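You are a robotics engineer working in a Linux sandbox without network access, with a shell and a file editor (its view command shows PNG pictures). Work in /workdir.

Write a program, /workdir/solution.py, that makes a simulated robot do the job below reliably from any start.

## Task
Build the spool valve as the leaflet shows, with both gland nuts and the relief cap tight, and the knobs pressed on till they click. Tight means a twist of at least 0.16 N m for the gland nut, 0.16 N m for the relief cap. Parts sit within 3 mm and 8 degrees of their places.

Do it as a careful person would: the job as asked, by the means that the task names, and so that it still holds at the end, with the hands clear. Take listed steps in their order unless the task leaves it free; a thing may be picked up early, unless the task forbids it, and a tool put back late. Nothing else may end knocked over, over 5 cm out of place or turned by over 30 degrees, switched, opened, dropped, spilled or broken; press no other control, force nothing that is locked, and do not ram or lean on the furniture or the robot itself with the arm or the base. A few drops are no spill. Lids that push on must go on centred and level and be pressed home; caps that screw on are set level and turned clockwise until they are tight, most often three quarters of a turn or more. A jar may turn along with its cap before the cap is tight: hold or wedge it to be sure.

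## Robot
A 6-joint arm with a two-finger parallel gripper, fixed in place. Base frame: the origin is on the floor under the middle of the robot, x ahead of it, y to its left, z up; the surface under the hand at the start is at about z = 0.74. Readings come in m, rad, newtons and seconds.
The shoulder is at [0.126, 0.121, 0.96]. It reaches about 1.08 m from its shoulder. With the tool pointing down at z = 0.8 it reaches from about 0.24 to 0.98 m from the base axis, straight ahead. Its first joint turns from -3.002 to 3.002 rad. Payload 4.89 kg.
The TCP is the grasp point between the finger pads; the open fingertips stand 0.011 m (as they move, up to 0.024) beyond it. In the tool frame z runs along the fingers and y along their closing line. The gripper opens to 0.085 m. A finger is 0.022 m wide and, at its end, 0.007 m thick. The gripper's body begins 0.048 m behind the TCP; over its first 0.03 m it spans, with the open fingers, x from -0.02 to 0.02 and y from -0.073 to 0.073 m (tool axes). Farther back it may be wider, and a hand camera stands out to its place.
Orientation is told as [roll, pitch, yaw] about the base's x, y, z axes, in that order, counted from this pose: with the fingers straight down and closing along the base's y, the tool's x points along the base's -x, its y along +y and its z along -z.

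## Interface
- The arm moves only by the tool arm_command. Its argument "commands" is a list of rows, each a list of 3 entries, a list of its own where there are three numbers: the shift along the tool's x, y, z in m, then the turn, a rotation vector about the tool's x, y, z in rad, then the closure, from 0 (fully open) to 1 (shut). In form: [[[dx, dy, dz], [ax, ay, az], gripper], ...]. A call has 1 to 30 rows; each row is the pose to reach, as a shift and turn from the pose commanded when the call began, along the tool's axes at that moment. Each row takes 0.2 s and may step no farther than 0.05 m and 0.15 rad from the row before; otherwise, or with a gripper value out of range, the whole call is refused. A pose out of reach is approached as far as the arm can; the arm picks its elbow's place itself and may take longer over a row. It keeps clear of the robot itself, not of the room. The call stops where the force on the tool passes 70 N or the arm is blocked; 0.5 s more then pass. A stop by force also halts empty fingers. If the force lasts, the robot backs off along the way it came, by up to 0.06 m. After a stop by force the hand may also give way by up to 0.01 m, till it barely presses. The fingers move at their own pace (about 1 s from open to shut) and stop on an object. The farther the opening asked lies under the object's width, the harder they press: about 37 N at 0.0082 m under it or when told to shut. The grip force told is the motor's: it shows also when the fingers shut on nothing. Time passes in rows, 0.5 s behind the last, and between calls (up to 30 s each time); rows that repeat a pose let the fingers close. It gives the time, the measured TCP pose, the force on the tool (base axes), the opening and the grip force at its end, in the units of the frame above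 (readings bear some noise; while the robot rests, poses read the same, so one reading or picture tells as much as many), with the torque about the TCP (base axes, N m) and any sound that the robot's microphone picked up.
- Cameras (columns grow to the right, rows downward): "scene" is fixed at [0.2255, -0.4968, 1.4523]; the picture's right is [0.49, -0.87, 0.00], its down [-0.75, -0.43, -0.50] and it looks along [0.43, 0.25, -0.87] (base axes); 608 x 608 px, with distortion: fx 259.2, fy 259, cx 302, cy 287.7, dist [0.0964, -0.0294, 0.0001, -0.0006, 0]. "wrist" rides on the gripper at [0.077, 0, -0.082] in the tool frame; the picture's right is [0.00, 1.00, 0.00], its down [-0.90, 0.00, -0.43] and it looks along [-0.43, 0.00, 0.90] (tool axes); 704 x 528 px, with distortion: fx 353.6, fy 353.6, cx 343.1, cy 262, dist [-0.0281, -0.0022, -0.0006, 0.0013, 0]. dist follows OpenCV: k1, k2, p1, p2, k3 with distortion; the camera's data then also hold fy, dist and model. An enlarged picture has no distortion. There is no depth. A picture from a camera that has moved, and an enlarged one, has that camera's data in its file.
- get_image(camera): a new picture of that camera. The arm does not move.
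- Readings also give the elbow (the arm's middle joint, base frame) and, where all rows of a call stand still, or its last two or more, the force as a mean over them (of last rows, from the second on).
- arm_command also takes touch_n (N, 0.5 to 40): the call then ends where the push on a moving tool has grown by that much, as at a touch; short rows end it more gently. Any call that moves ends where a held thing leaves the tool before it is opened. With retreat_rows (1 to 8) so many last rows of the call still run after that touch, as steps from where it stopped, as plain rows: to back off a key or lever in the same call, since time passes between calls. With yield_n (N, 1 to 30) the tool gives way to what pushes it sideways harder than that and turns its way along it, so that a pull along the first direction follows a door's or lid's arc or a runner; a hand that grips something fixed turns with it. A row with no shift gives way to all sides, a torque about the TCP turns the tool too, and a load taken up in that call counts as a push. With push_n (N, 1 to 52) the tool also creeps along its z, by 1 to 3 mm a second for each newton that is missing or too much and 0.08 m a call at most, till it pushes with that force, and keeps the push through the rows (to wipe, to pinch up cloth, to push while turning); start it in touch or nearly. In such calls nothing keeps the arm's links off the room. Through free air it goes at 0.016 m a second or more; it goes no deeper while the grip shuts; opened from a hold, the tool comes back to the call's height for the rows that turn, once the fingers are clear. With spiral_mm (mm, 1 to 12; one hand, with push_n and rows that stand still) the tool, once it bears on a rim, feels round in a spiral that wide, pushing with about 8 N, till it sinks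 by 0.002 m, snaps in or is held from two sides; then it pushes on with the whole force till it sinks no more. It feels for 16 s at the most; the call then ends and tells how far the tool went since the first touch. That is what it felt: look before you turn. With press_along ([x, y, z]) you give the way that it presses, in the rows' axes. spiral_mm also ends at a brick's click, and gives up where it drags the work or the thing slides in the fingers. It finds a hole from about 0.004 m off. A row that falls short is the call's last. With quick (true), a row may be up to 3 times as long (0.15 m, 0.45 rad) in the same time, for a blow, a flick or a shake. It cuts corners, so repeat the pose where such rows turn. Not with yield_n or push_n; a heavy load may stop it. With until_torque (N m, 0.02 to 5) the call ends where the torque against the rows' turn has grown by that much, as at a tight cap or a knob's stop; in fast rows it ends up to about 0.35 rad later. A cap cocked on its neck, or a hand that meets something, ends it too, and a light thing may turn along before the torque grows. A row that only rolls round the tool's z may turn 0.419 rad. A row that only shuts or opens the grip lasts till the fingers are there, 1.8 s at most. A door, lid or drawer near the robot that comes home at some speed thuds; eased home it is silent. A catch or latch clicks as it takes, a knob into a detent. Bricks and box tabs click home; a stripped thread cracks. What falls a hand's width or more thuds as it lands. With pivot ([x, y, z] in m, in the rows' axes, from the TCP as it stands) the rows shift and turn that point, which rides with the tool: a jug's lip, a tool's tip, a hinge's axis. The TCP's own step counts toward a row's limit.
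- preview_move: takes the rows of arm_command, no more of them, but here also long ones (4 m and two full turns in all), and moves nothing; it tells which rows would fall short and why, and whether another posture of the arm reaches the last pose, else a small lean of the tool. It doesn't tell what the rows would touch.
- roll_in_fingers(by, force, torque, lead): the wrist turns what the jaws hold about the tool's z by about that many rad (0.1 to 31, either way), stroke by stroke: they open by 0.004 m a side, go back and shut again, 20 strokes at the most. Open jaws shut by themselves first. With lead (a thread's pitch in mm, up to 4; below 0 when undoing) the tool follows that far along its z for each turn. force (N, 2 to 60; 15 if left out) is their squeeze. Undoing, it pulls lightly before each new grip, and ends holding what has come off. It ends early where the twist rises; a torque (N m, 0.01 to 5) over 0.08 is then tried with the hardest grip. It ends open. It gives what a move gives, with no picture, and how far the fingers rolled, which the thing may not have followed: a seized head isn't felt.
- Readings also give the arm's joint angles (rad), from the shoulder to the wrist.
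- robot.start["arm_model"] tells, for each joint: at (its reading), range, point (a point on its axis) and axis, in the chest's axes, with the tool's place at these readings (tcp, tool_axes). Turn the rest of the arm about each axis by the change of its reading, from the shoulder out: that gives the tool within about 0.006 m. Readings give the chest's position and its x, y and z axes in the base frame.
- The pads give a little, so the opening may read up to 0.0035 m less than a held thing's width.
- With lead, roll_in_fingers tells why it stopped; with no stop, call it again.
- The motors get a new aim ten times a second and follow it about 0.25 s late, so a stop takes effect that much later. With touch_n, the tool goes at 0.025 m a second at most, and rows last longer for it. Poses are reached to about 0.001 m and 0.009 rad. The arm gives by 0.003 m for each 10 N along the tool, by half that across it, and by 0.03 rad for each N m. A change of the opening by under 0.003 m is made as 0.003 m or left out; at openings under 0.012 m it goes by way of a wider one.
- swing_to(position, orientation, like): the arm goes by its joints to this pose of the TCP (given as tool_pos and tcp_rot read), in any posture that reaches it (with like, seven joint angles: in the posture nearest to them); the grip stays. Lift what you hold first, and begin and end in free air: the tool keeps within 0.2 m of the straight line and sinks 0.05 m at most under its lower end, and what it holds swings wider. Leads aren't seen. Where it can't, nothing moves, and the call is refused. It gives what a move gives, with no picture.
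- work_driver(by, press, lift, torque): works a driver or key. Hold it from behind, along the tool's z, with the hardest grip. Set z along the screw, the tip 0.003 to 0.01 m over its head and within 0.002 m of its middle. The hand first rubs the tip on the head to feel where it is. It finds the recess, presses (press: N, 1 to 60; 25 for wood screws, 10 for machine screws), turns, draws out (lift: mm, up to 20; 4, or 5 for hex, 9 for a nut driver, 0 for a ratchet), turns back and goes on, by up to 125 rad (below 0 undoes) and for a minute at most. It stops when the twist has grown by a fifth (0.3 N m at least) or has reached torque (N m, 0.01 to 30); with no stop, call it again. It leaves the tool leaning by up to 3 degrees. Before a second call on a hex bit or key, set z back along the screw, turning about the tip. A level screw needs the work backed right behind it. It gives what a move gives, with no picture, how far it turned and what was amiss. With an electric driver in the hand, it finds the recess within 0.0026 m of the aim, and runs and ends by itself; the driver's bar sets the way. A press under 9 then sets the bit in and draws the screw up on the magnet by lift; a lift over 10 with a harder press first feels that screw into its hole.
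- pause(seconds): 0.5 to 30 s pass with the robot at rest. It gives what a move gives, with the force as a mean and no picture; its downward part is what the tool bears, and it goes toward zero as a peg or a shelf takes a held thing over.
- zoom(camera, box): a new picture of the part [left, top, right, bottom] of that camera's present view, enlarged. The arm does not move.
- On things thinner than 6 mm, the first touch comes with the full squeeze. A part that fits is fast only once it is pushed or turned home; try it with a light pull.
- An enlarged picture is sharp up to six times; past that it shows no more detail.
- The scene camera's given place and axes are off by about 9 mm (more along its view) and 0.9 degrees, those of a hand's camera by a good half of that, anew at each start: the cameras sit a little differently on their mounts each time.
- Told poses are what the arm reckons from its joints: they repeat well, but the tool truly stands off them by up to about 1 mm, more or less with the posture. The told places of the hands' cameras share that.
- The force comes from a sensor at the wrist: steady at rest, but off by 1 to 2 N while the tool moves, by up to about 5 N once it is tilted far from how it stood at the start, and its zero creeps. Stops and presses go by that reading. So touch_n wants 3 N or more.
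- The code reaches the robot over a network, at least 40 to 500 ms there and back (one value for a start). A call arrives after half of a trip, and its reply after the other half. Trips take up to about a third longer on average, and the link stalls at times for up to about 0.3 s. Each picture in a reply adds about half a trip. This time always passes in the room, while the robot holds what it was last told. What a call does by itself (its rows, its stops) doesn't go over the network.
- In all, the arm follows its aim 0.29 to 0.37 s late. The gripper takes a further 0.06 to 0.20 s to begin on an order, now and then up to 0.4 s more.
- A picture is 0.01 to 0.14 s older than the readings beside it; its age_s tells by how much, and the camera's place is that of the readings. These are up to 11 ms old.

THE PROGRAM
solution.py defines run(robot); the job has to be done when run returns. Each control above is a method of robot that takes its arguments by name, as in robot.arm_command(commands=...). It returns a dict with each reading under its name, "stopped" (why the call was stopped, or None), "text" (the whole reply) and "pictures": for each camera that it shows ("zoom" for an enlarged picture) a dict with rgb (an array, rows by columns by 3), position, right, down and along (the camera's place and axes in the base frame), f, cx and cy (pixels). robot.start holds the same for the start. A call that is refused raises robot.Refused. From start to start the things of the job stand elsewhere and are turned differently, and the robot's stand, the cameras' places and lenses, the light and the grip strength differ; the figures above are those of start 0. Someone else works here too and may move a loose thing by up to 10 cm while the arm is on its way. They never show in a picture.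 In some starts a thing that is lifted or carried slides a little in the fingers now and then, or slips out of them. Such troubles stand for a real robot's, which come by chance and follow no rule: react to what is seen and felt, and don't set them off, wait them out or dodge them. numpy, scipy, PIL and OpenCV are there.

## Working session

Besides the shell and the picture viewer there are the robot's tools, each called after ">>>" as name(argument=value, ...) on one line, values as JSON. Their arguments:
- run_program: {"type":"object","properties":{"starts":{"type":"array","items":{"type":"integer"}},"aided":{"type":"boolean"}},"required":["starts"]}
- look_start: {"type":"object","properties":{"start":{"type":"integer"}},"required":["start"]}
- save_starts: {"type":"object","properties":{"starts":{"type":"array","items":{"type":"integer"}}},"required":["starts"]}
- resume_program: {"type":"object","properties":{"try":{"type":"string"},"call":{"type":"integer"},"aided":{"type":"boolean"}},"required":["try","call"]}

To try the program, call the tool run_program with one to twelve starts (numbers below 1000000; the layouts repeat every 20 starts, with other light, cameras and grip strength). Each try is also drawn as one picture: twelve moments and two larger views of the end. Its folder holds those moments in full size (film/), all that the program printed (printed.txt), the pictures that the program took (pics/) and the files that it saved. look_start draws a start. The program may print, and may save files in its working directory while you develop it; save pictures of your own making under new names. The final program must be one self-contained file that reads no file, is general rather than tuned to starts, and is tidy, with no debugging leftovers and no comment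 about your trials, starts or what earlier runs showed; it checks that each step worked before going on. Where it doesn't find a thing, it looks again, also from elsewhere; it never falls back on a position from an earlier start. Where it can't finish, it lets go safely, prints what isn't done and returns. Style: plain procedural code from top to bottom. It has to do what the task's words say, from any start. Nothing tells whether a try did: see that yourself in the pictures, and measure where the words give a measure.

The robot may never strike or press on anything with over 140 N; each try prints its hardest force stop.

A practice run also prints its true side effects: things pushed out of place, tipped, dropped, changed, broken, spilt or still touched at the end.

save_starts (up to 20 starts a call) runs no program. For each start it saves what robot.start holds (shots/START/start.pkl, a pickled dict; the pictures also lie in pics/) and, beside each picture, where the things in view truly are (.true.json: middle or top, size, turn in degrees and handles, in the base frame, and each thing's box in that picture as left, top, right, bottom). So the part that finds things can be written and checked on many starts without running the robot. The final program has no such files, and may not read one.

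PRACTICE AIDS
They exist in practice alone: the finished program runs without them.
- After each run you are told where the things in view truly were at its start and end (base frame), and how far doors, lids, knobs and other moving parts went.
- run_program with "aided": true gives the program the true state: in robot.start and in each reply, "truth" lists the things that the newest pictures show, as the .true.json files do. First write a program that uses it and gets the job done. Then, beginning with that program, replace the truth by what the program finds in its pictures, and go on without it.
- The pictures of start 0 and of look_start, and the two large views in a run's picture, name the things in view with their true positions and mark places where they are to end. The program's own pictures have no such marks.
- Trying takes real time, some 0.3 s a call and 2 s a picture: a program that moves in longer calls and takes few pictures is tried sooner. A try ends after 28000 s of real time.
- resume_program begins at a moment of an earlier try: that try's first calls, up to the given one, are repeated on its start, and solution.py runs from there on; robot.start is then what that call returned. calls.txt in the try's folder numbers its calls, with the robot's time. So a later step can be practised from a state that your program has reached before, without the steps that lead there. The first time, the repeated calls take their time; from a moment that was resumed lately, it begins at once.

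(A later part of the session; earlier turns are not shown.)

View /workdir/pics/m0.png

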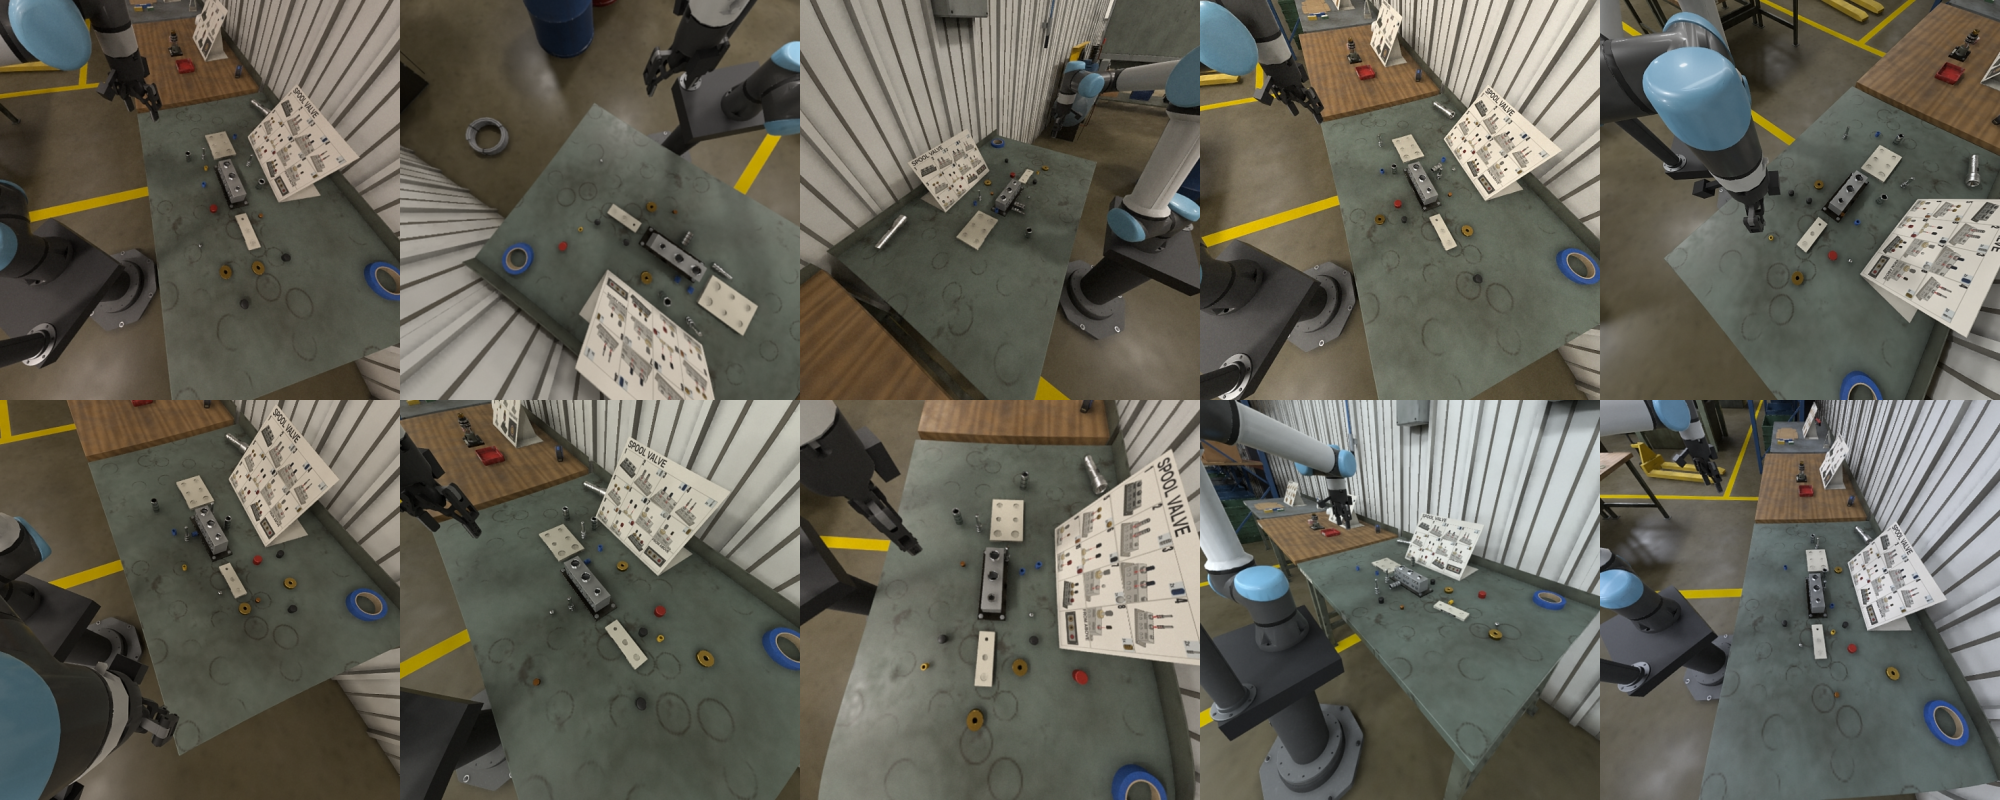

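View /workdir/pics/m1.png

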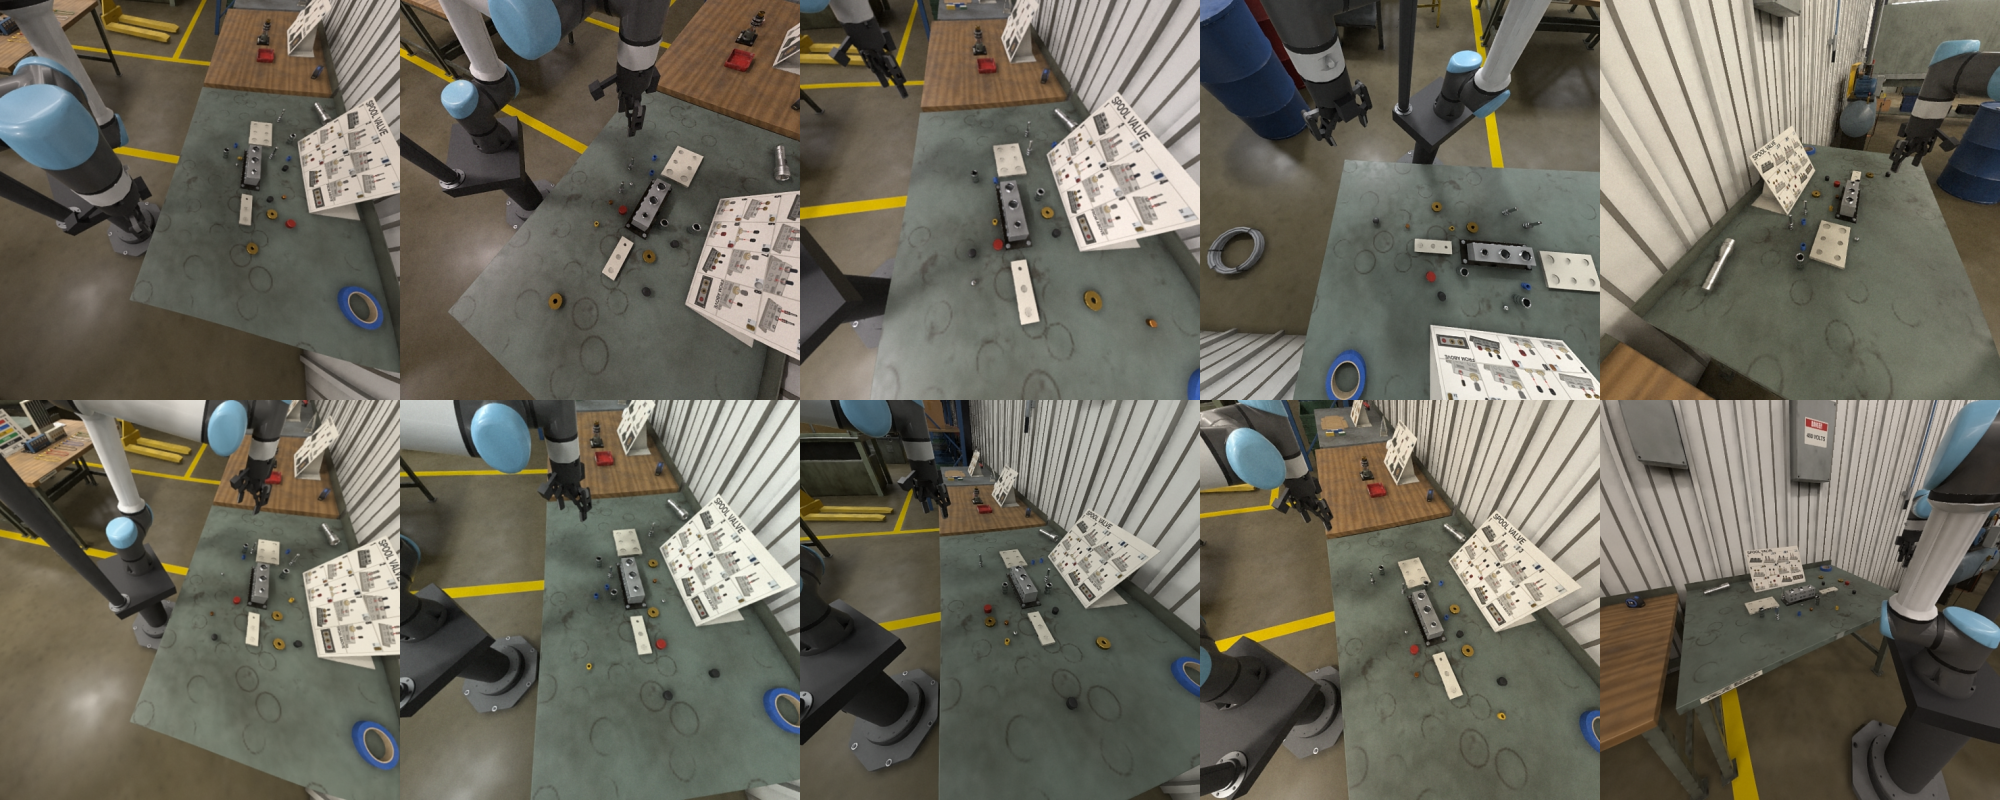

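```bash
cd /workdir; python3 -c "
import json,numpy as np
for s in range(20):
    t=json.load(open(f'shots/{s}/pics/000_scene.true.json'))['things']
    print(s,len(t),' '.join(f\"{x['name'].split()[0][:2]+x['name'].split()[-1][:3]}({x['centre'][0]:.2f},{x['centre'][1]:.2f})\"+('' if x['tilt']==0 else 'TILT%s'%x['tilt']) for x in t))
    print('   r',min(np.hypot(*x['centre'][:2]) for x in t).round(2),max(np.hypot(*x['centre'][:2]) for x in t).round(2), 'z',set(x['foot_top_z'][0] for x in t),'mind',min(np.hypot(a['centre'][0]-b['centre'][0],a['centre'][1]-b['centre'][1]) for a in t for b in t if a is not b).round(3))
S=set()
for s in range(20):
    for x in json.load(open(f'shots/{s}/pics/000_scene.true.json'))['things']: S.add((x['name'],tuple(x['size'])))
for x in sorted(S): print(x)
"
cat > solution.py <<'E'
import numpy as np
def run(robot):
    for b in ([370,120,470,220],[430,130,530,230],[460,190,560,290],[400,220,500,320],[370,170,470,270],[410,180,510,280]):
        r=robot.zoom(camera='scene', box=b)
E
```

```text
0 14 vasle(0.71,-0.15) spspr(0.61,-0.29) stspo(0.76,-0.21) vasle(0.73,-0.52) spspr(0.98,-0.29) stspo(0.84,-0.43) stbal(0.36,-0.42) respr(0.71,-0.26) brplu(0.60,-0.58) glnut(0.40,-0.64) spkno(0.49,-0.71) glnut(0.33,-0.55) spkno(0.28,-0.64) recap(0.53,-0.39)
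   r 0.56 1.02 z {0.74} mind 0.073
1 13 vasle(0.75,-0.47) spspr(0.75,-0.36)TILT90 stspo(0.70,-0.23)TILT90 vasle(0.56,-0.32)TILT90 spspr(0.71,-0.40)TILT90 stspo(0.85,-0.40) stbal(0.17,-0.61) brplu(0.45,-0.34) glnut(0.68,-0.52) spkno(0.54,-0.57) glnut(0.41,-0.43) spkno(0.44,-0.67) recap(0.51,-0.83)
   r 0.57 0.97 z {0.74, 0.738, 0.734} mind 0.057
2 15 vasle(0.58,0.08)TILT90 spspr(0.81,0.18) stspo(0.81,0.14) vasle(0.47,0.22) spspr(0.67,0.17) stspo(0.57,0.11)TILT90 stbal(0.57,-0.01) respr(0.60,-0.26) brplu(0.77,0.07) glnut(0.57,-0.33) spkno(0.58,-0.15) glnut(0.84,0.00) spkno(0.85,-0.27) recap(0.74,-0.14) reboa(0.66,-0.18)
   r 0.52 0.89 z {0.735, 0.74, 0.748, 0.738} mind 0.037
3 13 vasle(0.71,-0.25) spspr(0.68,-0.19) stspo(0.85,-0.10) vasle(0.81,-0.43)TILT90 spspr(0.88,-0.45) stspo(0.77,-0.46) stbal(0.84,-0.52) brplu(0.69,-0.54) glnut(0.45,-0.30) spkno(0.49,-0.40) glnut(0.55,-0.65) spkno(0.40,-0.71) recap(0.55,-0.34)
   r 0.54 0.99 z {0.74, 0.735} mind 0.056
4 15 vasle(0.96,-0.09) spspr(0.88,-0.03) stspo(0.71,-0.03) vasle(0.79,-0.40) spspr(0.67,-0.49) stspo(0.91,-0.34) stbal(0.60,-0.63) respr(0.31,-0.52) brplu(0.61,-0.45) glnut(0.53,-0.30) spkno(0.40,-0.33) glnut(0.40,-0.67) spkno(0.48,-0.38) recap(0.54,-0.61) reboa(0.48,-0.52)
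   r 0.52 0.97 z {0.74, 0.748} mind 0.067
5 14 vasle(0.68,-0.52) spspr(0.59,-0.41)TILT90 stspo(0.56,-0.39) vasle(0.65,-0.19) spspr(0.56,-0.32) stspo(0.70,-0.44) stbal(0.37,-0.60) respr(0.42,-0.43) brplu(0.40,-0.74) glnut(0.34,-0.70) spkno(0.62,-0.77) glnut(0.51,-0.83) spkno(0.41,-0.86) recap(0.56,-0.69)
   r 0.6 0.98 z {0.74, 0.738, 0.748} mind 0.039
6 15 vasle(0.86,-0.36) spspr(0.74,-0.41) stspo(0.45,-0.37) vasle(0.90,-0.23) spspr(0.66,-0.38)TILT90 stspo(0.80,-0.33) stbal(0.42,-0.31) respr(0.40,-0.66) brplu(0.23,-0.33) glnut(0.37,-0.78) spkno(0.23,-0.61) glnut(0.66,-0.52) spkno(0.41,-0.61) recap(0.49,-0.66) spboa(0.75,-0.24)
   r 0.4 0.93 z {0.74, 0.738} mind 0.053
7 16 vasle(0.57,-0.23) spspr(0.60,-0.54) stspo(0.61,-0.31) vasle(0.87,-0.28) spspr(0.66,-0.56) stspo(0.60,-0.47) stbal(0.52,-0.67) respr(0.19,-0.56) brplu(0.47,-0.38) glnut(0.22,-0.76) spkno(0.27,-0.54) glnut(0.39,-0.75) spkno(0.47,-0.72) recap(0.50,-0.87) reboa(0.34,-0.66) spboa(0.71,-0.35)
   r 0.6 1.01 z {0.74, 0.748} mind 0.061
8 15 vasle(0.58,0.08)TILT90 spspr(0.53,0.38) stspo(0.48,0.09) vasle(0.82,0.21) spspr(0.59,0.26) stspo(0.58,0.14) stbal(0.72,-0.40) respr(0.70,-0.20)TILT90 brplu(0.50,-0.09) glnut(0.66,-0.43) spkno(0.46,0.01) glnut(0.77,-0.12) spkno(0.76,-0.02) recap(0.85,-0.25) spboa(0.70,0.30)
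   r 0.46 0.89 z {0.736, 0.74, 0.738} mind 0.063
9 14 vasle(0.93,-0.11) spspr(0.62,-0.50) stspo(0.91,-0.17) vasle(0.75,-0.35) spspr(0.64,-0.15) stspo(0.67,-0.41) stbal(0.37,-0.51) respr(0.51,-0.58) brplu(0.33,-0.72) glnut(0.84,-0.39) spkno(0.58,-0.60) glnut(0.54,-0.83) spkno(0.39,-0.39) recap(0.51,-0.68)
   r 0.56 0.99 z {0.74, 0.748} mind 0.061
10 14 vasle(0.66,-0.23) spspr(0.91,-0.42) stspo(0.85,-0.37) vasle(1.00,-0.34) spspr(0.75,-0.20) stspo(1.08,-0.19) stbal(0.67,-0.31) respr(0.71,-0.28)TILT90 brplu(0.73,-0.57) glnut(0.46,-0.66) spkno(0.67,-0.54) glnut(0.62,-0.60) spkno(0.85,-0.46) recap(0.65,-0.67)
   r 0.7 1.1 z {0.74, 0.738} mind 0.048
11 15 vasle(0.77,-0.55) spspr(0.75,-0.21) stspo(0.56,-0.34) vasle(0.66,-0.52) spspr(0.71,-0.29) stspo(0.63,-0.24) stbal(0.61,-0.32) respr(0.42,-0.46) brplu(0.50,-0.38) glnut(0.58,-0.61) spkno(0.54,-0.71) glnut(0.25,-0.67) spkno(0.69,-0.59) recap(0.54,-0.43) spboa(0.85,-0.28)
   r 0.63 0.95 z {0.74} mind 0.053
12 14 vasle(0.64,-0.20) spspr(0.69,-0.27)TILT90 stspo(1.00,-0.22) vasle(0.72,-0.45) spspr(1.01,-0.36) stspo(0.90,-0.29) stbal(0.37,-0.43) respr(0.55,-0.37) brplu(0.58,-0.85) glnut(0.53,-0.72) spkno(0.64,-0.56) glnut(0.69,-0.50) spkno(0.42,-0.38) recap(0.49,-0.43)
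   r 0.57 1.08 z {0.74, 0.738} mind 0.068
13 13 vasle(0.60,-0.51) spspr(0.78,-0.37) stspo(0.67,-0.18) vasle(0.78,-0.43) stspo(0.58,-0.20) stbal(0.77,-0.48) respr(0.48,-0.42) brplu(0.35,-0.54) glnut(0.53,-0.35) spkno(0.25,-0.63) glnut(0.38,-0.39) spkno(0.61,-0.62) recap(0.54,-0.60)
   r 0.54 0.91 z {0.74} mind 0.05
14 16 vasle(0.79,0.06) spspr(0.58,0.47) stspo(0.74,0.38) vasle(0.53,0.51) spspr(0.69,0.41) stspo(0.69,0.47) stbal(0.53,0.26) respr(0.71,0.26) brplu(0.77,0.18) glnut(0.86,-0.11) spkno(0.94,0.14) glnut(0.84,0.27) spkno(0.82,-0.20) recap(0.86,0.12) spboa(0.56,0.36) reboa(0.88,-0.02)
   r 0.59 0.94 z {0.748, 0.74} mind 0.059
15 15 vasle(0.63,-0.17) spspr(0.83,-0.30) stspo(0.67,-0.20) vasle(0.68,-0.42) spspr(0.60,-0.21) stspo(0.79,-0.38) stbal(0.43,-0.24) respr(0.61,-0.54) brplu(0.25,-0.41) glnut(0.42,-0.66) spkno(0.20,-0.51) glnut(0.50,-0.57) spkno(0.48,-0.69) recap(0.39,-0.41) spboa(0.75,-0.24)
   r 0.48 0.89 z {0.74} mind 0.047
16 15 vasle(0.58,-0.45) spspr(0.54,-0.39) stspo(0.66,-0.37) vasle(0.68,-0.29) spspr(0.60,-0.40) stspo(1.01,-0.38) stbal(0.69,-0.63) respr(0.30,-0.55) brplu(0.76,-0.55) glnut(0.84,-0.49) spkno(0.55,-0.88) glnut(0.62,-0.62) spkno(0.39,-0.79) recap(0.52,-0.70) spboa(0.89,-0.31)
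   r 0.63 1.08 z {0.74} mind 0.055
17 14 vasle(0.68,-0.55) spspr(0.91,-0.43) stspo(0.76,-0.52) vasle(0.58,-0.38) spspr(0.87,-0.40) stspo(0.70,-0.16) stbal(0.40,-0.52) respr(0.35,-0.51) brplu(0.42,-0.47) glnut(0.40,-0.41) spkno(0.29,-0.75) glnut(0.53,-0.80) spkno(0.58,-0.62) recap(0.44,-0.37)
   r 0.57 1.01 z {0.74} mind 0.048
18 14 vasle(0.71,-0.37) spspr(0.78,-0.43) stspo(0.65,-0.29) vasle(0.70,-0.14) spspr(0.61,-0.52) stspo(0.63,-0.13) stbal(0.47,-0.39) respr(0.38,-0.78) brplu(0.35,-0.50) glnut(0.52,-0.64) spkno(0.47,-0.76) glnut(0.67,-0.54) spkno(0.57,-0.59) recap(0.42,-0.45)
   r 0.61 0.9 z {0.74} mind 0.06
19 14 vasle(0.80,-0.18) spspr(0.60,-0.25) stspo(0.71,-0.18) vasle(0.53,-0.39) spspr(0.74,-0.25) stspo(0.75,-0.39) stbal(0.61,-0.35) respr(0.40,-0.37) brplu(0.55,-0.31) glnut(0.57,-0.82) spkno(0.30,-0.61) glnut(0.40,-0.80) spkno(0.53,-0.69) recap(0.35,-0.76)
   r 0.55 1.0 z {0.74, 0.748} mind 0.068
('bronze plunger', (0.016, 0.016, 0.016))
('gland nut', (0.042, 0.042, 0.015))
('relief board', (0.144, 0.048, 0.012))
('relief cap', (0.032, 0.032, 0.024))
('relief spring', (0.016, 0.016, 0.02))
('spool board', (0.18, 0.12, 0.012))
('spool knob', (0.026, 0.026, 0.026))
('spool spring', (0.018, 0.018, 0.022))
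('steel ball', (0.016, 0.016, 0.016))
('stemmed spool', (0.02, 0.02, 0.079))
('valve sleeve', (0.028, 0.028, 0.056))
```

```bash
mkdir -p /workdir/dev; cd /workdir/dev; cat > lib0.py <<'E'
import numpy as np, cv2, pickle, os
from scipy.spatial.transform import Rotation as Rot
R0=np.diag([-1.,1,-1])
def rot_of(r): return Rot.from_euler('xyz',r['tcp_rot']).as_matrix()@R0
def ori(yaw,lean=0.):
    return Rot.from_euler('z',yaw).as_matrix()@Rot.from_euler('y',-lean).as_matrix()@R0
class A: pass
S=A()
def begin(robot):
    S.robot=robot; S.r=robot.start; S.g=0.; S.n=0; S.log=[]
def note(r):
    S.r=r; return r
def brief(tag=''):
    r=S.r
    print(tag,r['clock'],r['tool_pos'],r['tcp_rot'],'F',r['contact_force'],'T',r['wrist_torque'],'gap',r['finger_gap'],r['grip_force'],'stop',r['stopped'])
def move(p,R=None,g=None,step=0.045,turn=0.14,hold=0,**kw):
    p0=np.array(S.r['tool_pos']); Rc=rot_of(S.r)
    if R is None: R=Rc
    if g is not None: S.g=g
    d=Rc.T@(np.array(p)-p0); w=Rot.from_matrix(Rc.T@R).as_rotvec()
    n=int(max(1,np.ceil(np.linalg.norm(d)/step),np.ceil(np.linalg.norm(w)/turn)))
    m=min(n,30-hold)
    rows=[[list(map(float,d*(i+1)/n)),list(map(float,w*(i+1)/n)),float(S.g)] for i in range(m)]
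    rows+= [rows[-1]]*hold
    note(S.robot.arm_command(commands=rows,**kw))
    if m<n and not S.r['stopped']: return move(p,R,g,step,turn,hold,**kw)
    return S.r
def snap(tag,box=None,cam='wrist'):
    r=S.robot.get_image(camera=cam) if box is None else S.robot.zoom(camera=cam,box=[int(b) for b in box])
    pic=dict(r['pictures'][cam if box is None else 'zoom'])
    pic['tool_pos']=S.r['tool_pos']; pic['tcp_rot']=S.r['tcp_rot']; pic['gap']=S.r['finger_gap']; pic['truth']=r.get('truth'); pic['q']=S.r['joint angles']
    pickle.dump(pic,open(f'{tag}.pkl','wb'))
    return pic
def proj(pic,P):
    d=np.asarray(P)-pic['position']
    z=d@pic['along']
    return np.stack([pic['cx']+pic['f']*(d@pic['right'])/z,pic['cy']+pic['f']*(d@pic['down'])/z],-1)
CAM=np.array([0.077,0,-0.082]); ALONG=np.array([-0.4294,0,0.9031])
def look_from(target,dist,yaw,lean):
    R=ori(yaw,lean)
    return np.array(target)-R@(CAM+ALONG*dist),R
E
cat > e1.py <<'E'
def run(robot):
    begin(robot)
    print(os.getcwd())
    p,R=look_from([0.97,-0.55,0.88],0.42,-0.7,0.6)
    move(p,R); brief(); print(S.r['text'])
    snap('a'); 
    for b in ([150,60,350,210],[300,60,500,210],[150,190,350,340],[300,190,500,340]): snap('z',b)
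    p,R=look_from([0.70,-0.40,0.78],0.30,-0.7,0.0)
    move(p,R); brief()
    snap('b'); snap('bz',[176,130,528,394])
E
cat lib0.py e1.py > ../solution.py
```

```text
(no output)
```

>>> run_program(starts=[0])

```text
start 0: the program ran to its end; ended at 6 s after 9 calls; force stops 0; side effects: none; picture: runs/003_start0/film.png
truly, at the start (base frame, m): valve sleeve middle [0.712, -0.147, 0.768], turned 147.0 degrees; spool spring middle [0.615, -0.294, 0.751], turned -78.0 degrees; stemmed spool middle [0.764, -0.209, 0.779], turned 173.0 degrees; valve sleeve middle [0.735, -0.523, 0.768], turned 73.0 degrees; spool spring middle [0.981, -0.288, 0.751], turned -180.0 degrees; stemmed spool middle [0.837, -0.43, 0.779], turned -155.0 degrees; steel ball middle [0.362, -0.421, 0.748], turned -17.0 degrees; relief spring middle [0.707, -0.255, 0.75], turned 48.0 degrees; bronze plunger middle [0.6, -0.58, 0.748], turned -101.0 degrees; gland nut middle [0.403, -0.639, 0.747], turned 167.0 degrees; spool knob middle [0.487, -0.713, 0.753], turned 175.0 degrees; gland nut middle [0.33, -0.545, 0.747], turned 49.0 degrees; spool knob middle [0.278, -0.635, 0.753], turned 115.0 degrees; relief cap middle [0.526, -0.393, 0.752], turned -85.0 degrees
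truly, at the end (base frame, m): valve sleeve middle [0.712, -0.147, 0.768], turned 147.0 degrees; spool spring middle [0.615, -0.294, 0.751], turned -78.0 degrees; stemmed spool middle [0.764, -0.209, 0.779], turned 173.0 degrees; valve sleeve middle [0.735, -0.523, 0.768], turned 73.0 degrees; spool spring middle [0.981, -0.288, 0.751], turned -180.0 degrees; stemmed spool middle [0.837, -0.43, 0.779], turned -155.0 degrees; steel ball middle [0.362, -0.421, 0.748], turned -17.0 degrees; relief spring middle [0.707, -0.255, 0.75], turned 48.0 degrees; bronze plunger middle [0.6, -0.58, 0.748], turned -101.0 degrees; gland nut middle [0.403, -0.639, 0.747], turned 167.0 degrees; spool knob middle [0.487, -0.713, 0.753], turned 175.0 degrees; gland nut middle [0.33, -0.545, 0.747], turned 49.0 degrees; spool knob middle [0.278, -0.635, 0.753], turned 115.0 degrees; relief cap middle [0.526, -0.393, 0.752], turned -85.0 degrees; relief board middle [0.511, -0.556, 0.746], turned -135.0 degrees; spool board middle [0.888, -0.244, 0.746], turned -135.0 degrees
/workdir/runs/003_start0
 2.4 [0.776, -0.3874, 1.0671] [0.003, -0.595, -0.705] F [-1.0, -0.4, -0.5] T [-0.08, -0.16, 0.1] gap 0.0852 0.0 stop None
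clock: 2.4
tool_pos: [0.776, -0.3874, 1.0671]
tcp_rot: [0.003, -0.595, -0.705]
contact_force: [-1.0, -0.4, -0.5]
wrist_torque: [-0.08, -0.16, 0.1]
finger_gap: 0.0852
grip_force: 0.0
joint angles: [-0.654, 0.52, 0.0, 1.354, 2.468, 1.595, 0.042]
elbow: [0.2321, -0.123, 1.329]
joints allow a turn about the tool's z of: [2.967, -2.967]
chest position: [0.0001, -0.0001, 0.96]
chest axes: [[1.0, -0.0001, 0.0], [0.0001, 1.0, 0.0], [0.0, 0.0, 1.0]]
 5.3 [0.6604, -0.3674, 0.9687] [-0.003, -0.005, -0.695] F [-0.3, -0.3, 0.3] T [0.06, -0.05, -0.01] gap 0.0852 0.1 stop None
```

```bash
cd /workdir; ls runs/003_start0 runs/003_start0/pics; python3 -c "
import cv2,numpy as np
ims=[cv2.imread(f'runs/003_start0/pics/{i:03d}_zoom.png') for i in range(2,6)]
print([i.shape for i in ims])
cv2.imwrite('pics/leaf.png',np.vstack([np.hstack(ims[:2]),np.hstack(ims[2:])]))
"
```

```text
runs/003_start0:
a.pkl
b.pkl
bz.pkl
calls.txt
film
film.png
pics
printed.txt
solution.py
z.pkl

runs/003_start0/pics:
000_scene.json
000_scene.png
000_wrist.json
000_wrist.png
002_wrist.json
002_wrist.png
003_zoom.json
003_zoom.png
004_zoom.json
004_zoom.png
005_zoom.json
005_zoom.png
006_zoom.json
006_zoom.png
009_wrist.json
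009_wrist.png
010_zoom.json
010_zoom.png[ WARN:0@0.007] global loadsave.cpp:275 findDecoder imread_('runs/003_start0/pics/002_zoom.png'): can't open/read file: check file path/integrity
Traceback (most recent call last):
  File "<string>", line 4, in <module>
    print([i.shape for i in ims])
           ^^^^^^^
AttributeError: 'NoneType' object has no attribute 'shape'
```

View /workdir/runs/003_start0/pics/001_wrist.png

```text
The path /workdir/runs/003_start0/pics/001_wrist.png does not exist. Please provide a valid path.
```

```bash
cd /workdir; python3 -c "
import cv2,numpy as np
ims=[cv2.imread(f'runs/003_start0/pics/{i:03d}_zoom.png') for i in range(3,7)]
print([i.shape for i in ims])
cv2.imwrite('pics/leaf.png',np.vstack([np.hstack(ims[:2]),np.hstack(ims[2:])]))
"; cat runs/003_start0/pics/003_zoom.json runs/003_start0/pics/002_wrist.json
```

```text
[(525, 704, 3), (525, 704, 3), (525, 704, 3), (525, 704, 3)]
{"position": [0.6929, -0.3177, 1.0913], "right": [0.6463, 0.7631, 0.0022], "down": [0.3839, -0.3276, 0.8633], "along": [0.6595, -0.5572, -0.5047], "f": 1206.0, "cx": 676.6, "cy": 702.2, "age_s": 0.044}{"position": [0.6929, -0.3177, 1.0915], "right": [0.6463, 0.763, 0.0024], "down": [0.3843, -0.3282, 0.8629], "along": [0.6592, -0.5568, -0.5054], "f": 353.6, "cx": 343.1, "cy": 262.0, "fy": 353.6, "dist": [-0.0281, -0.0022, -0.0006, 0.0013, 0], "model": "radial", "age_s": 0.047}
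```

View /workdir/pics/leaf.png

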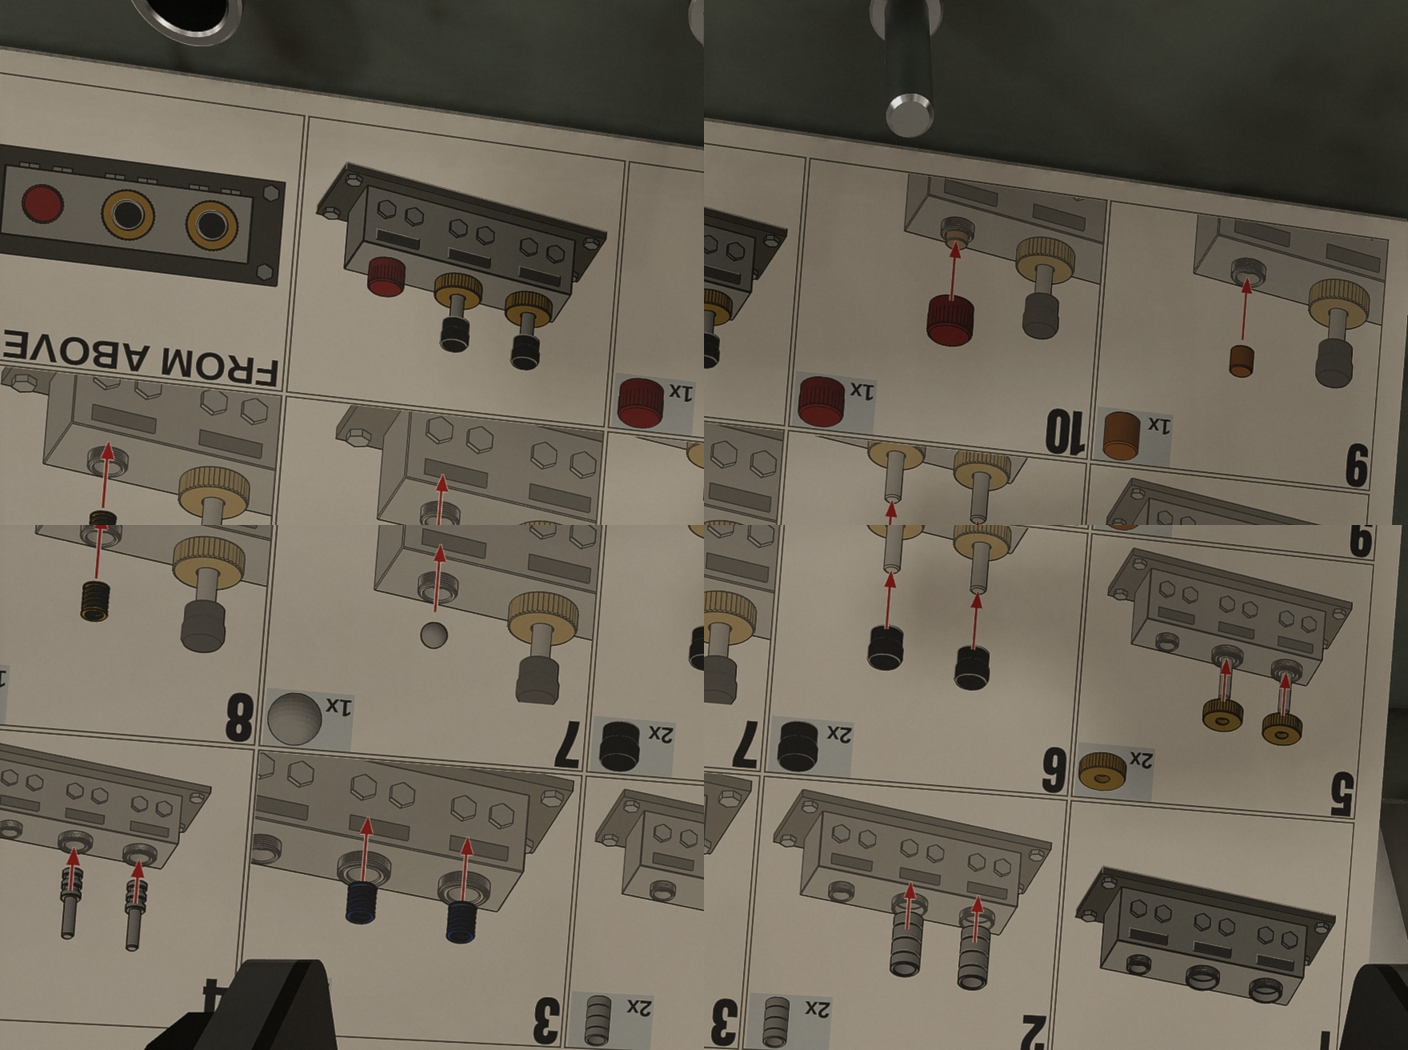

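View /workdir/runs/003_start0/pics/009_wrist.png

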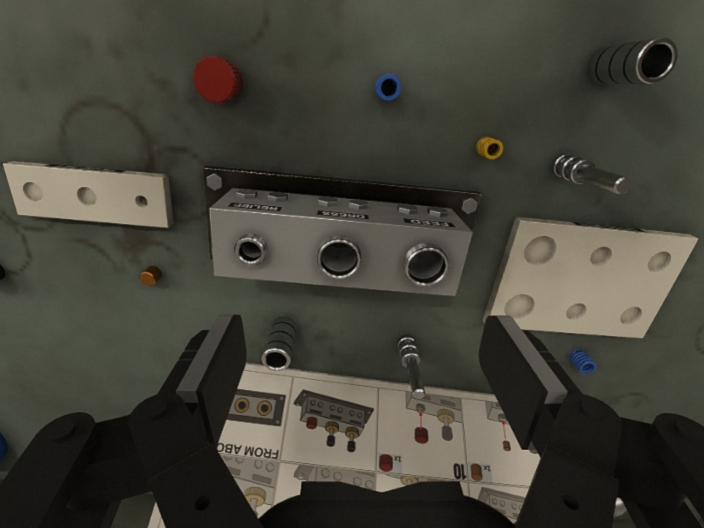

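```bash
cd /workdir/dev; cat > e2.py <<'E'
def zoom_at(tag,P,w):
    p0=np.array(S.r['tool_pos']);R=rot_of(S.r)
    pic=dict(position=p0+R@CAM,along=R@ALONG,right=R@np.array([0,1.,0]),down=R@np.array([-0.9031,0,-0.4294]),f=353.6,cx=343,cy=262)
    u,v=proj(pic,P); h=w*0.75
    u=np.clip(u,w/2,704-w/2); v=np.clip(v,h/2,528-h/2)
    return snap(tag,[u-w/2,v-h/2,u+w/2,v+h/2])
def run(robot):
    begin(robot)
    T=robot.start['truth']
    for i,t in enumerate(T):
        c=np.array(t['centre']); yaw=np.arctan2(c[1],c[0])
        if i in (3,4,5,11,12): continue
        p,R=look_from(c,0.30,yaw,0.70)
        move(p+[0,0,0.0],R); brief(t['name'])
        zoom_at(f'side{i}',c,120 if t['size'][2]<0.05 else 140)
    c=np.array([0.69,-0.40,0.79])
    p,R=look_from(c,0.30,-0.785,0.70); move(p,R); zoom_at('blk_side',c,300);
    for k,d in enumerate([-0.07,0,0.07]):
        q=c+[d*.707,d*.707,0.02]
        R=ori(-0.785,-0.443); move(q+[0,0,0.22]-R@CAM,R); brief()
        zoom_at(f'blk_top{k}',q,160)
    snap('blk')
E
cat lib0.py e2.py > ../solution.py
```

```text
(no output)
```

>>> run_program(starts=[0], aided=true)

```text
start 0: the program ran to its end; ended at 27 s after 27 calls; force stops 0; side effects: none; picture: runs/004_start0/film.png
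truly, at the start (base frame, m): valve sleeve middle [0.712, -0.147, 0.768], turned 147.0 degrees; spool spring middle [0.615, -0.294, 0.751], turned -78.0 degrees; stemmed spool middle [0.764, -0.209, 0.779], turned 173.0 degrees; valve sleeve middle [0.735, -0.523, 0.768], turned 73.0 degrees; spool spring middle [0.981, -0.288, 0.751], turned -180.0 degrees; stemmed spool middle [0.837, -0.43, 0.779], turned -155.0 degrees; steel ball middle [0.362, -0.421, 0.748], turned -17.0 degrees; relief spring middle [0.707, -0.255, 0.75], turned 48.0 degrees; bronze plunger middle [0.6, -0.58, 0.748], turned -101.0 degrees; gland nut middle [0.403, -0.639, 0.747], turned 167.0 degrees; spool knob middle [0.487, -0.713, 0.753], turned 175.0 degrees; gland nut middle [0.33, -0.545, 0.747], turned 49.0 degrees; spool knob middle [0.278, -0.635, 0.753], turned 115.0 degrees; relief cap middle [0.526, -0.393, 0.752], turned -85.0 degrees
truly, at the end (base frame, m): valve sleeve middle [0.712, -0.147, 0.768], turned 147.0 degrees; spool spring middle [0.615, -0.294, 0.751], turned -78.0 degrees; stemmed spool middle [0.764, -0.209, 0.779], turned 173.0 degrees; valve sleeve middle [0.735, -0.523, 0.768], turned 73.0 degrees; spool spring middle [0.981, -0.288, 0.751], turned -180.0 degrees; stemmed spool middle [0.837, -0.43, 0.779], turned -155.0 degrees; steel ball middle [0.362, -0.421, 0.748], turned -17.0 degrees; relief spring middle [0.707, -0.255, 0.75], turned 48.0 degrees; bronze plunger middle [0.6, -0.58, 0.748], turned -101.0 degrees; gland nut middle [0.403, -0.639, 0.747], turned 167.0 degrees; spool knob middle [0.487, -0.713, 0.753], turned 175.0 degrees; gland nut middle [0.33, -0.545, 0.747], turned 49.0 degrees; spool knob middle [0.278, -0.635, 0.753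], turned 115.0 degrees; relief cap middle [0.526, -0.393, 0.752], turned -85.0 degrees; leaflet middle [0.924, -0.561, 0.873], turned -139.0 degrees; spool board middle [0.888, -0.244, 0.746], turned -135.0 degrees
valve sleeve 2.0 [0.5535, -0.1149, 0.8793] [0.002, -0.697, -0.204] F [-1.1, -1.0, 0.3] T [0.01, -0.1, 0.15] gap 0.0852 0.0 stop None
spool spring 4.0 [0.47, -0.2245, 0.8621] [0.002, -0.702, -0.447] F [-0.7, -0.3, -0.6] T [-0.07, -0.14, 0.1] gap 0.0852 0.1 stop None
stemmed spool 6.1 [0.6086, -0.1659, 0.89] [-0.005, -0.703, -0.267] F [-1.8, -1.1, -0.4] T [0.0, -0.26, 0.18] gap 0.0852 0.1 stop None
steel ball 8.3 [0.4022, -0.2447, 0.8718] [-0.007, -0.702, -0.608] F [-0.5, -0.6, -0.8] T [-0.06, -0.11, 0.09] gap 0.0852 0.1 stop None
relief spring 10.2 [0.5554, -0.2004, 0.8617] [0.007, -0.698, -0.357] F [-1.3, -0.7, -0.4] T [-0.04, -0.22, 0.12] gap 0.0852 0.1 stop None
bronze plunger 12.8 [0.4848, -0.4679, 0.859] [-0.006, -0.7, -0.763] F [-0.6, -0.3, -0.9] T [-0.13, -0.12, 0.08] gap 0.0852 0.1 stop None
gland nut 14.7 [0.3172, -0.5028, 0.8569] [0.007, -0.7, -1.011] F [-0.1, -0.2, -1.0] T [-0.14, -0.09, 0.02] gap 0.0852 0.0 stop None
spool knob 16.4 [0.3956, -0.5798, 0.8645] [0.005, -0.694, -0.978] F [-1.0, -0.5, -0.6] T [-0.11, -0.16, 0.12] gap 0.0852 0.1 stop None
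relief cap 18.8 [0.3959, -0.297, 0.8612] [-0.009, -0.707, -0.633] F [-0.7, -0.9, -0.6] T [-0.04, -0.16, 0.14] gap 0.0852 0.2 stop None
 23.8 [0.6649, -0.4743, 0.9227] [0.0, 0.438, -0.785] F [0.1, 0.2, 0.7] T [-0.03, -0.05, 0.01] gap 0.0852 0.1 stop None
 25.2 [0.714, -0.4242, 0.9235] [0.0, 0.447, -0.786] F [0.3, -0.3, 1.1] T [0.03, -0.07, 0.0] gap 0.0852 0.1 stop None
 26.7 [0.7378, -0.3982, 0.9225] [0.0, 0.44, -0.787] F [0.2, 0.0, 0.6] T [0.0, -0.04, 0.02] gap 0.0852 0.0 stop None
```

```bash
cd /workdir; cat > dev/mont.py <<'E'
import sys,pickle,cv2,numpy as np
def load(f):
    if f.endswith('.pkl'): return pickle.load(open(f,'rb'))['rgb'][...,::-1].copy()
    return cv2.imread(f)
def mont(ims,cols,w,out,flip=False,gain=1.0,labels=None):
    h=int(w*ims[0].shape[0]/ims[0].shape[1]); T=[]
    for k,i in enumerate(ims):
        i=cv2.resize(i,(w,h),interpolation=cv2.INTER_AREA)
        if flip: i=i[::-1,::-1].copy()
        if gain!=1: i=(255*(i/255.)**(1/gain)).astype(np.uint8)
        if labels: cv2.putText(i,str(labels[k]),(3,14),0,0.45,(0,255,255),1)
        T.append(i)
    while len(T)%cols: T.append(T[0]*0)
    cv2.imwrite(out,np.vstack([np.hstack(T[i:i+cols]) for i in range(0,len(T),cols)]))
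if __name__=='__main__':
    out,cols,w,flip,gain=sys.argv[1:6]
    fs=sys.argv[6:]
    mont([load(f) for f in fs],int(cols),int(w),'/workdir/pics/'+out+'.png',int(flip),float(gain),[f.split('/')[-1][:-4] for f in fs])
E
python3 dev/mont.py t 3 560 1 1.4 runs/004_start0/side*.pkl; python3 dev/mont.py t2 2 704 1 1.4 runs/004_start0/blk_*.pkl
```

```text
(no output)
```

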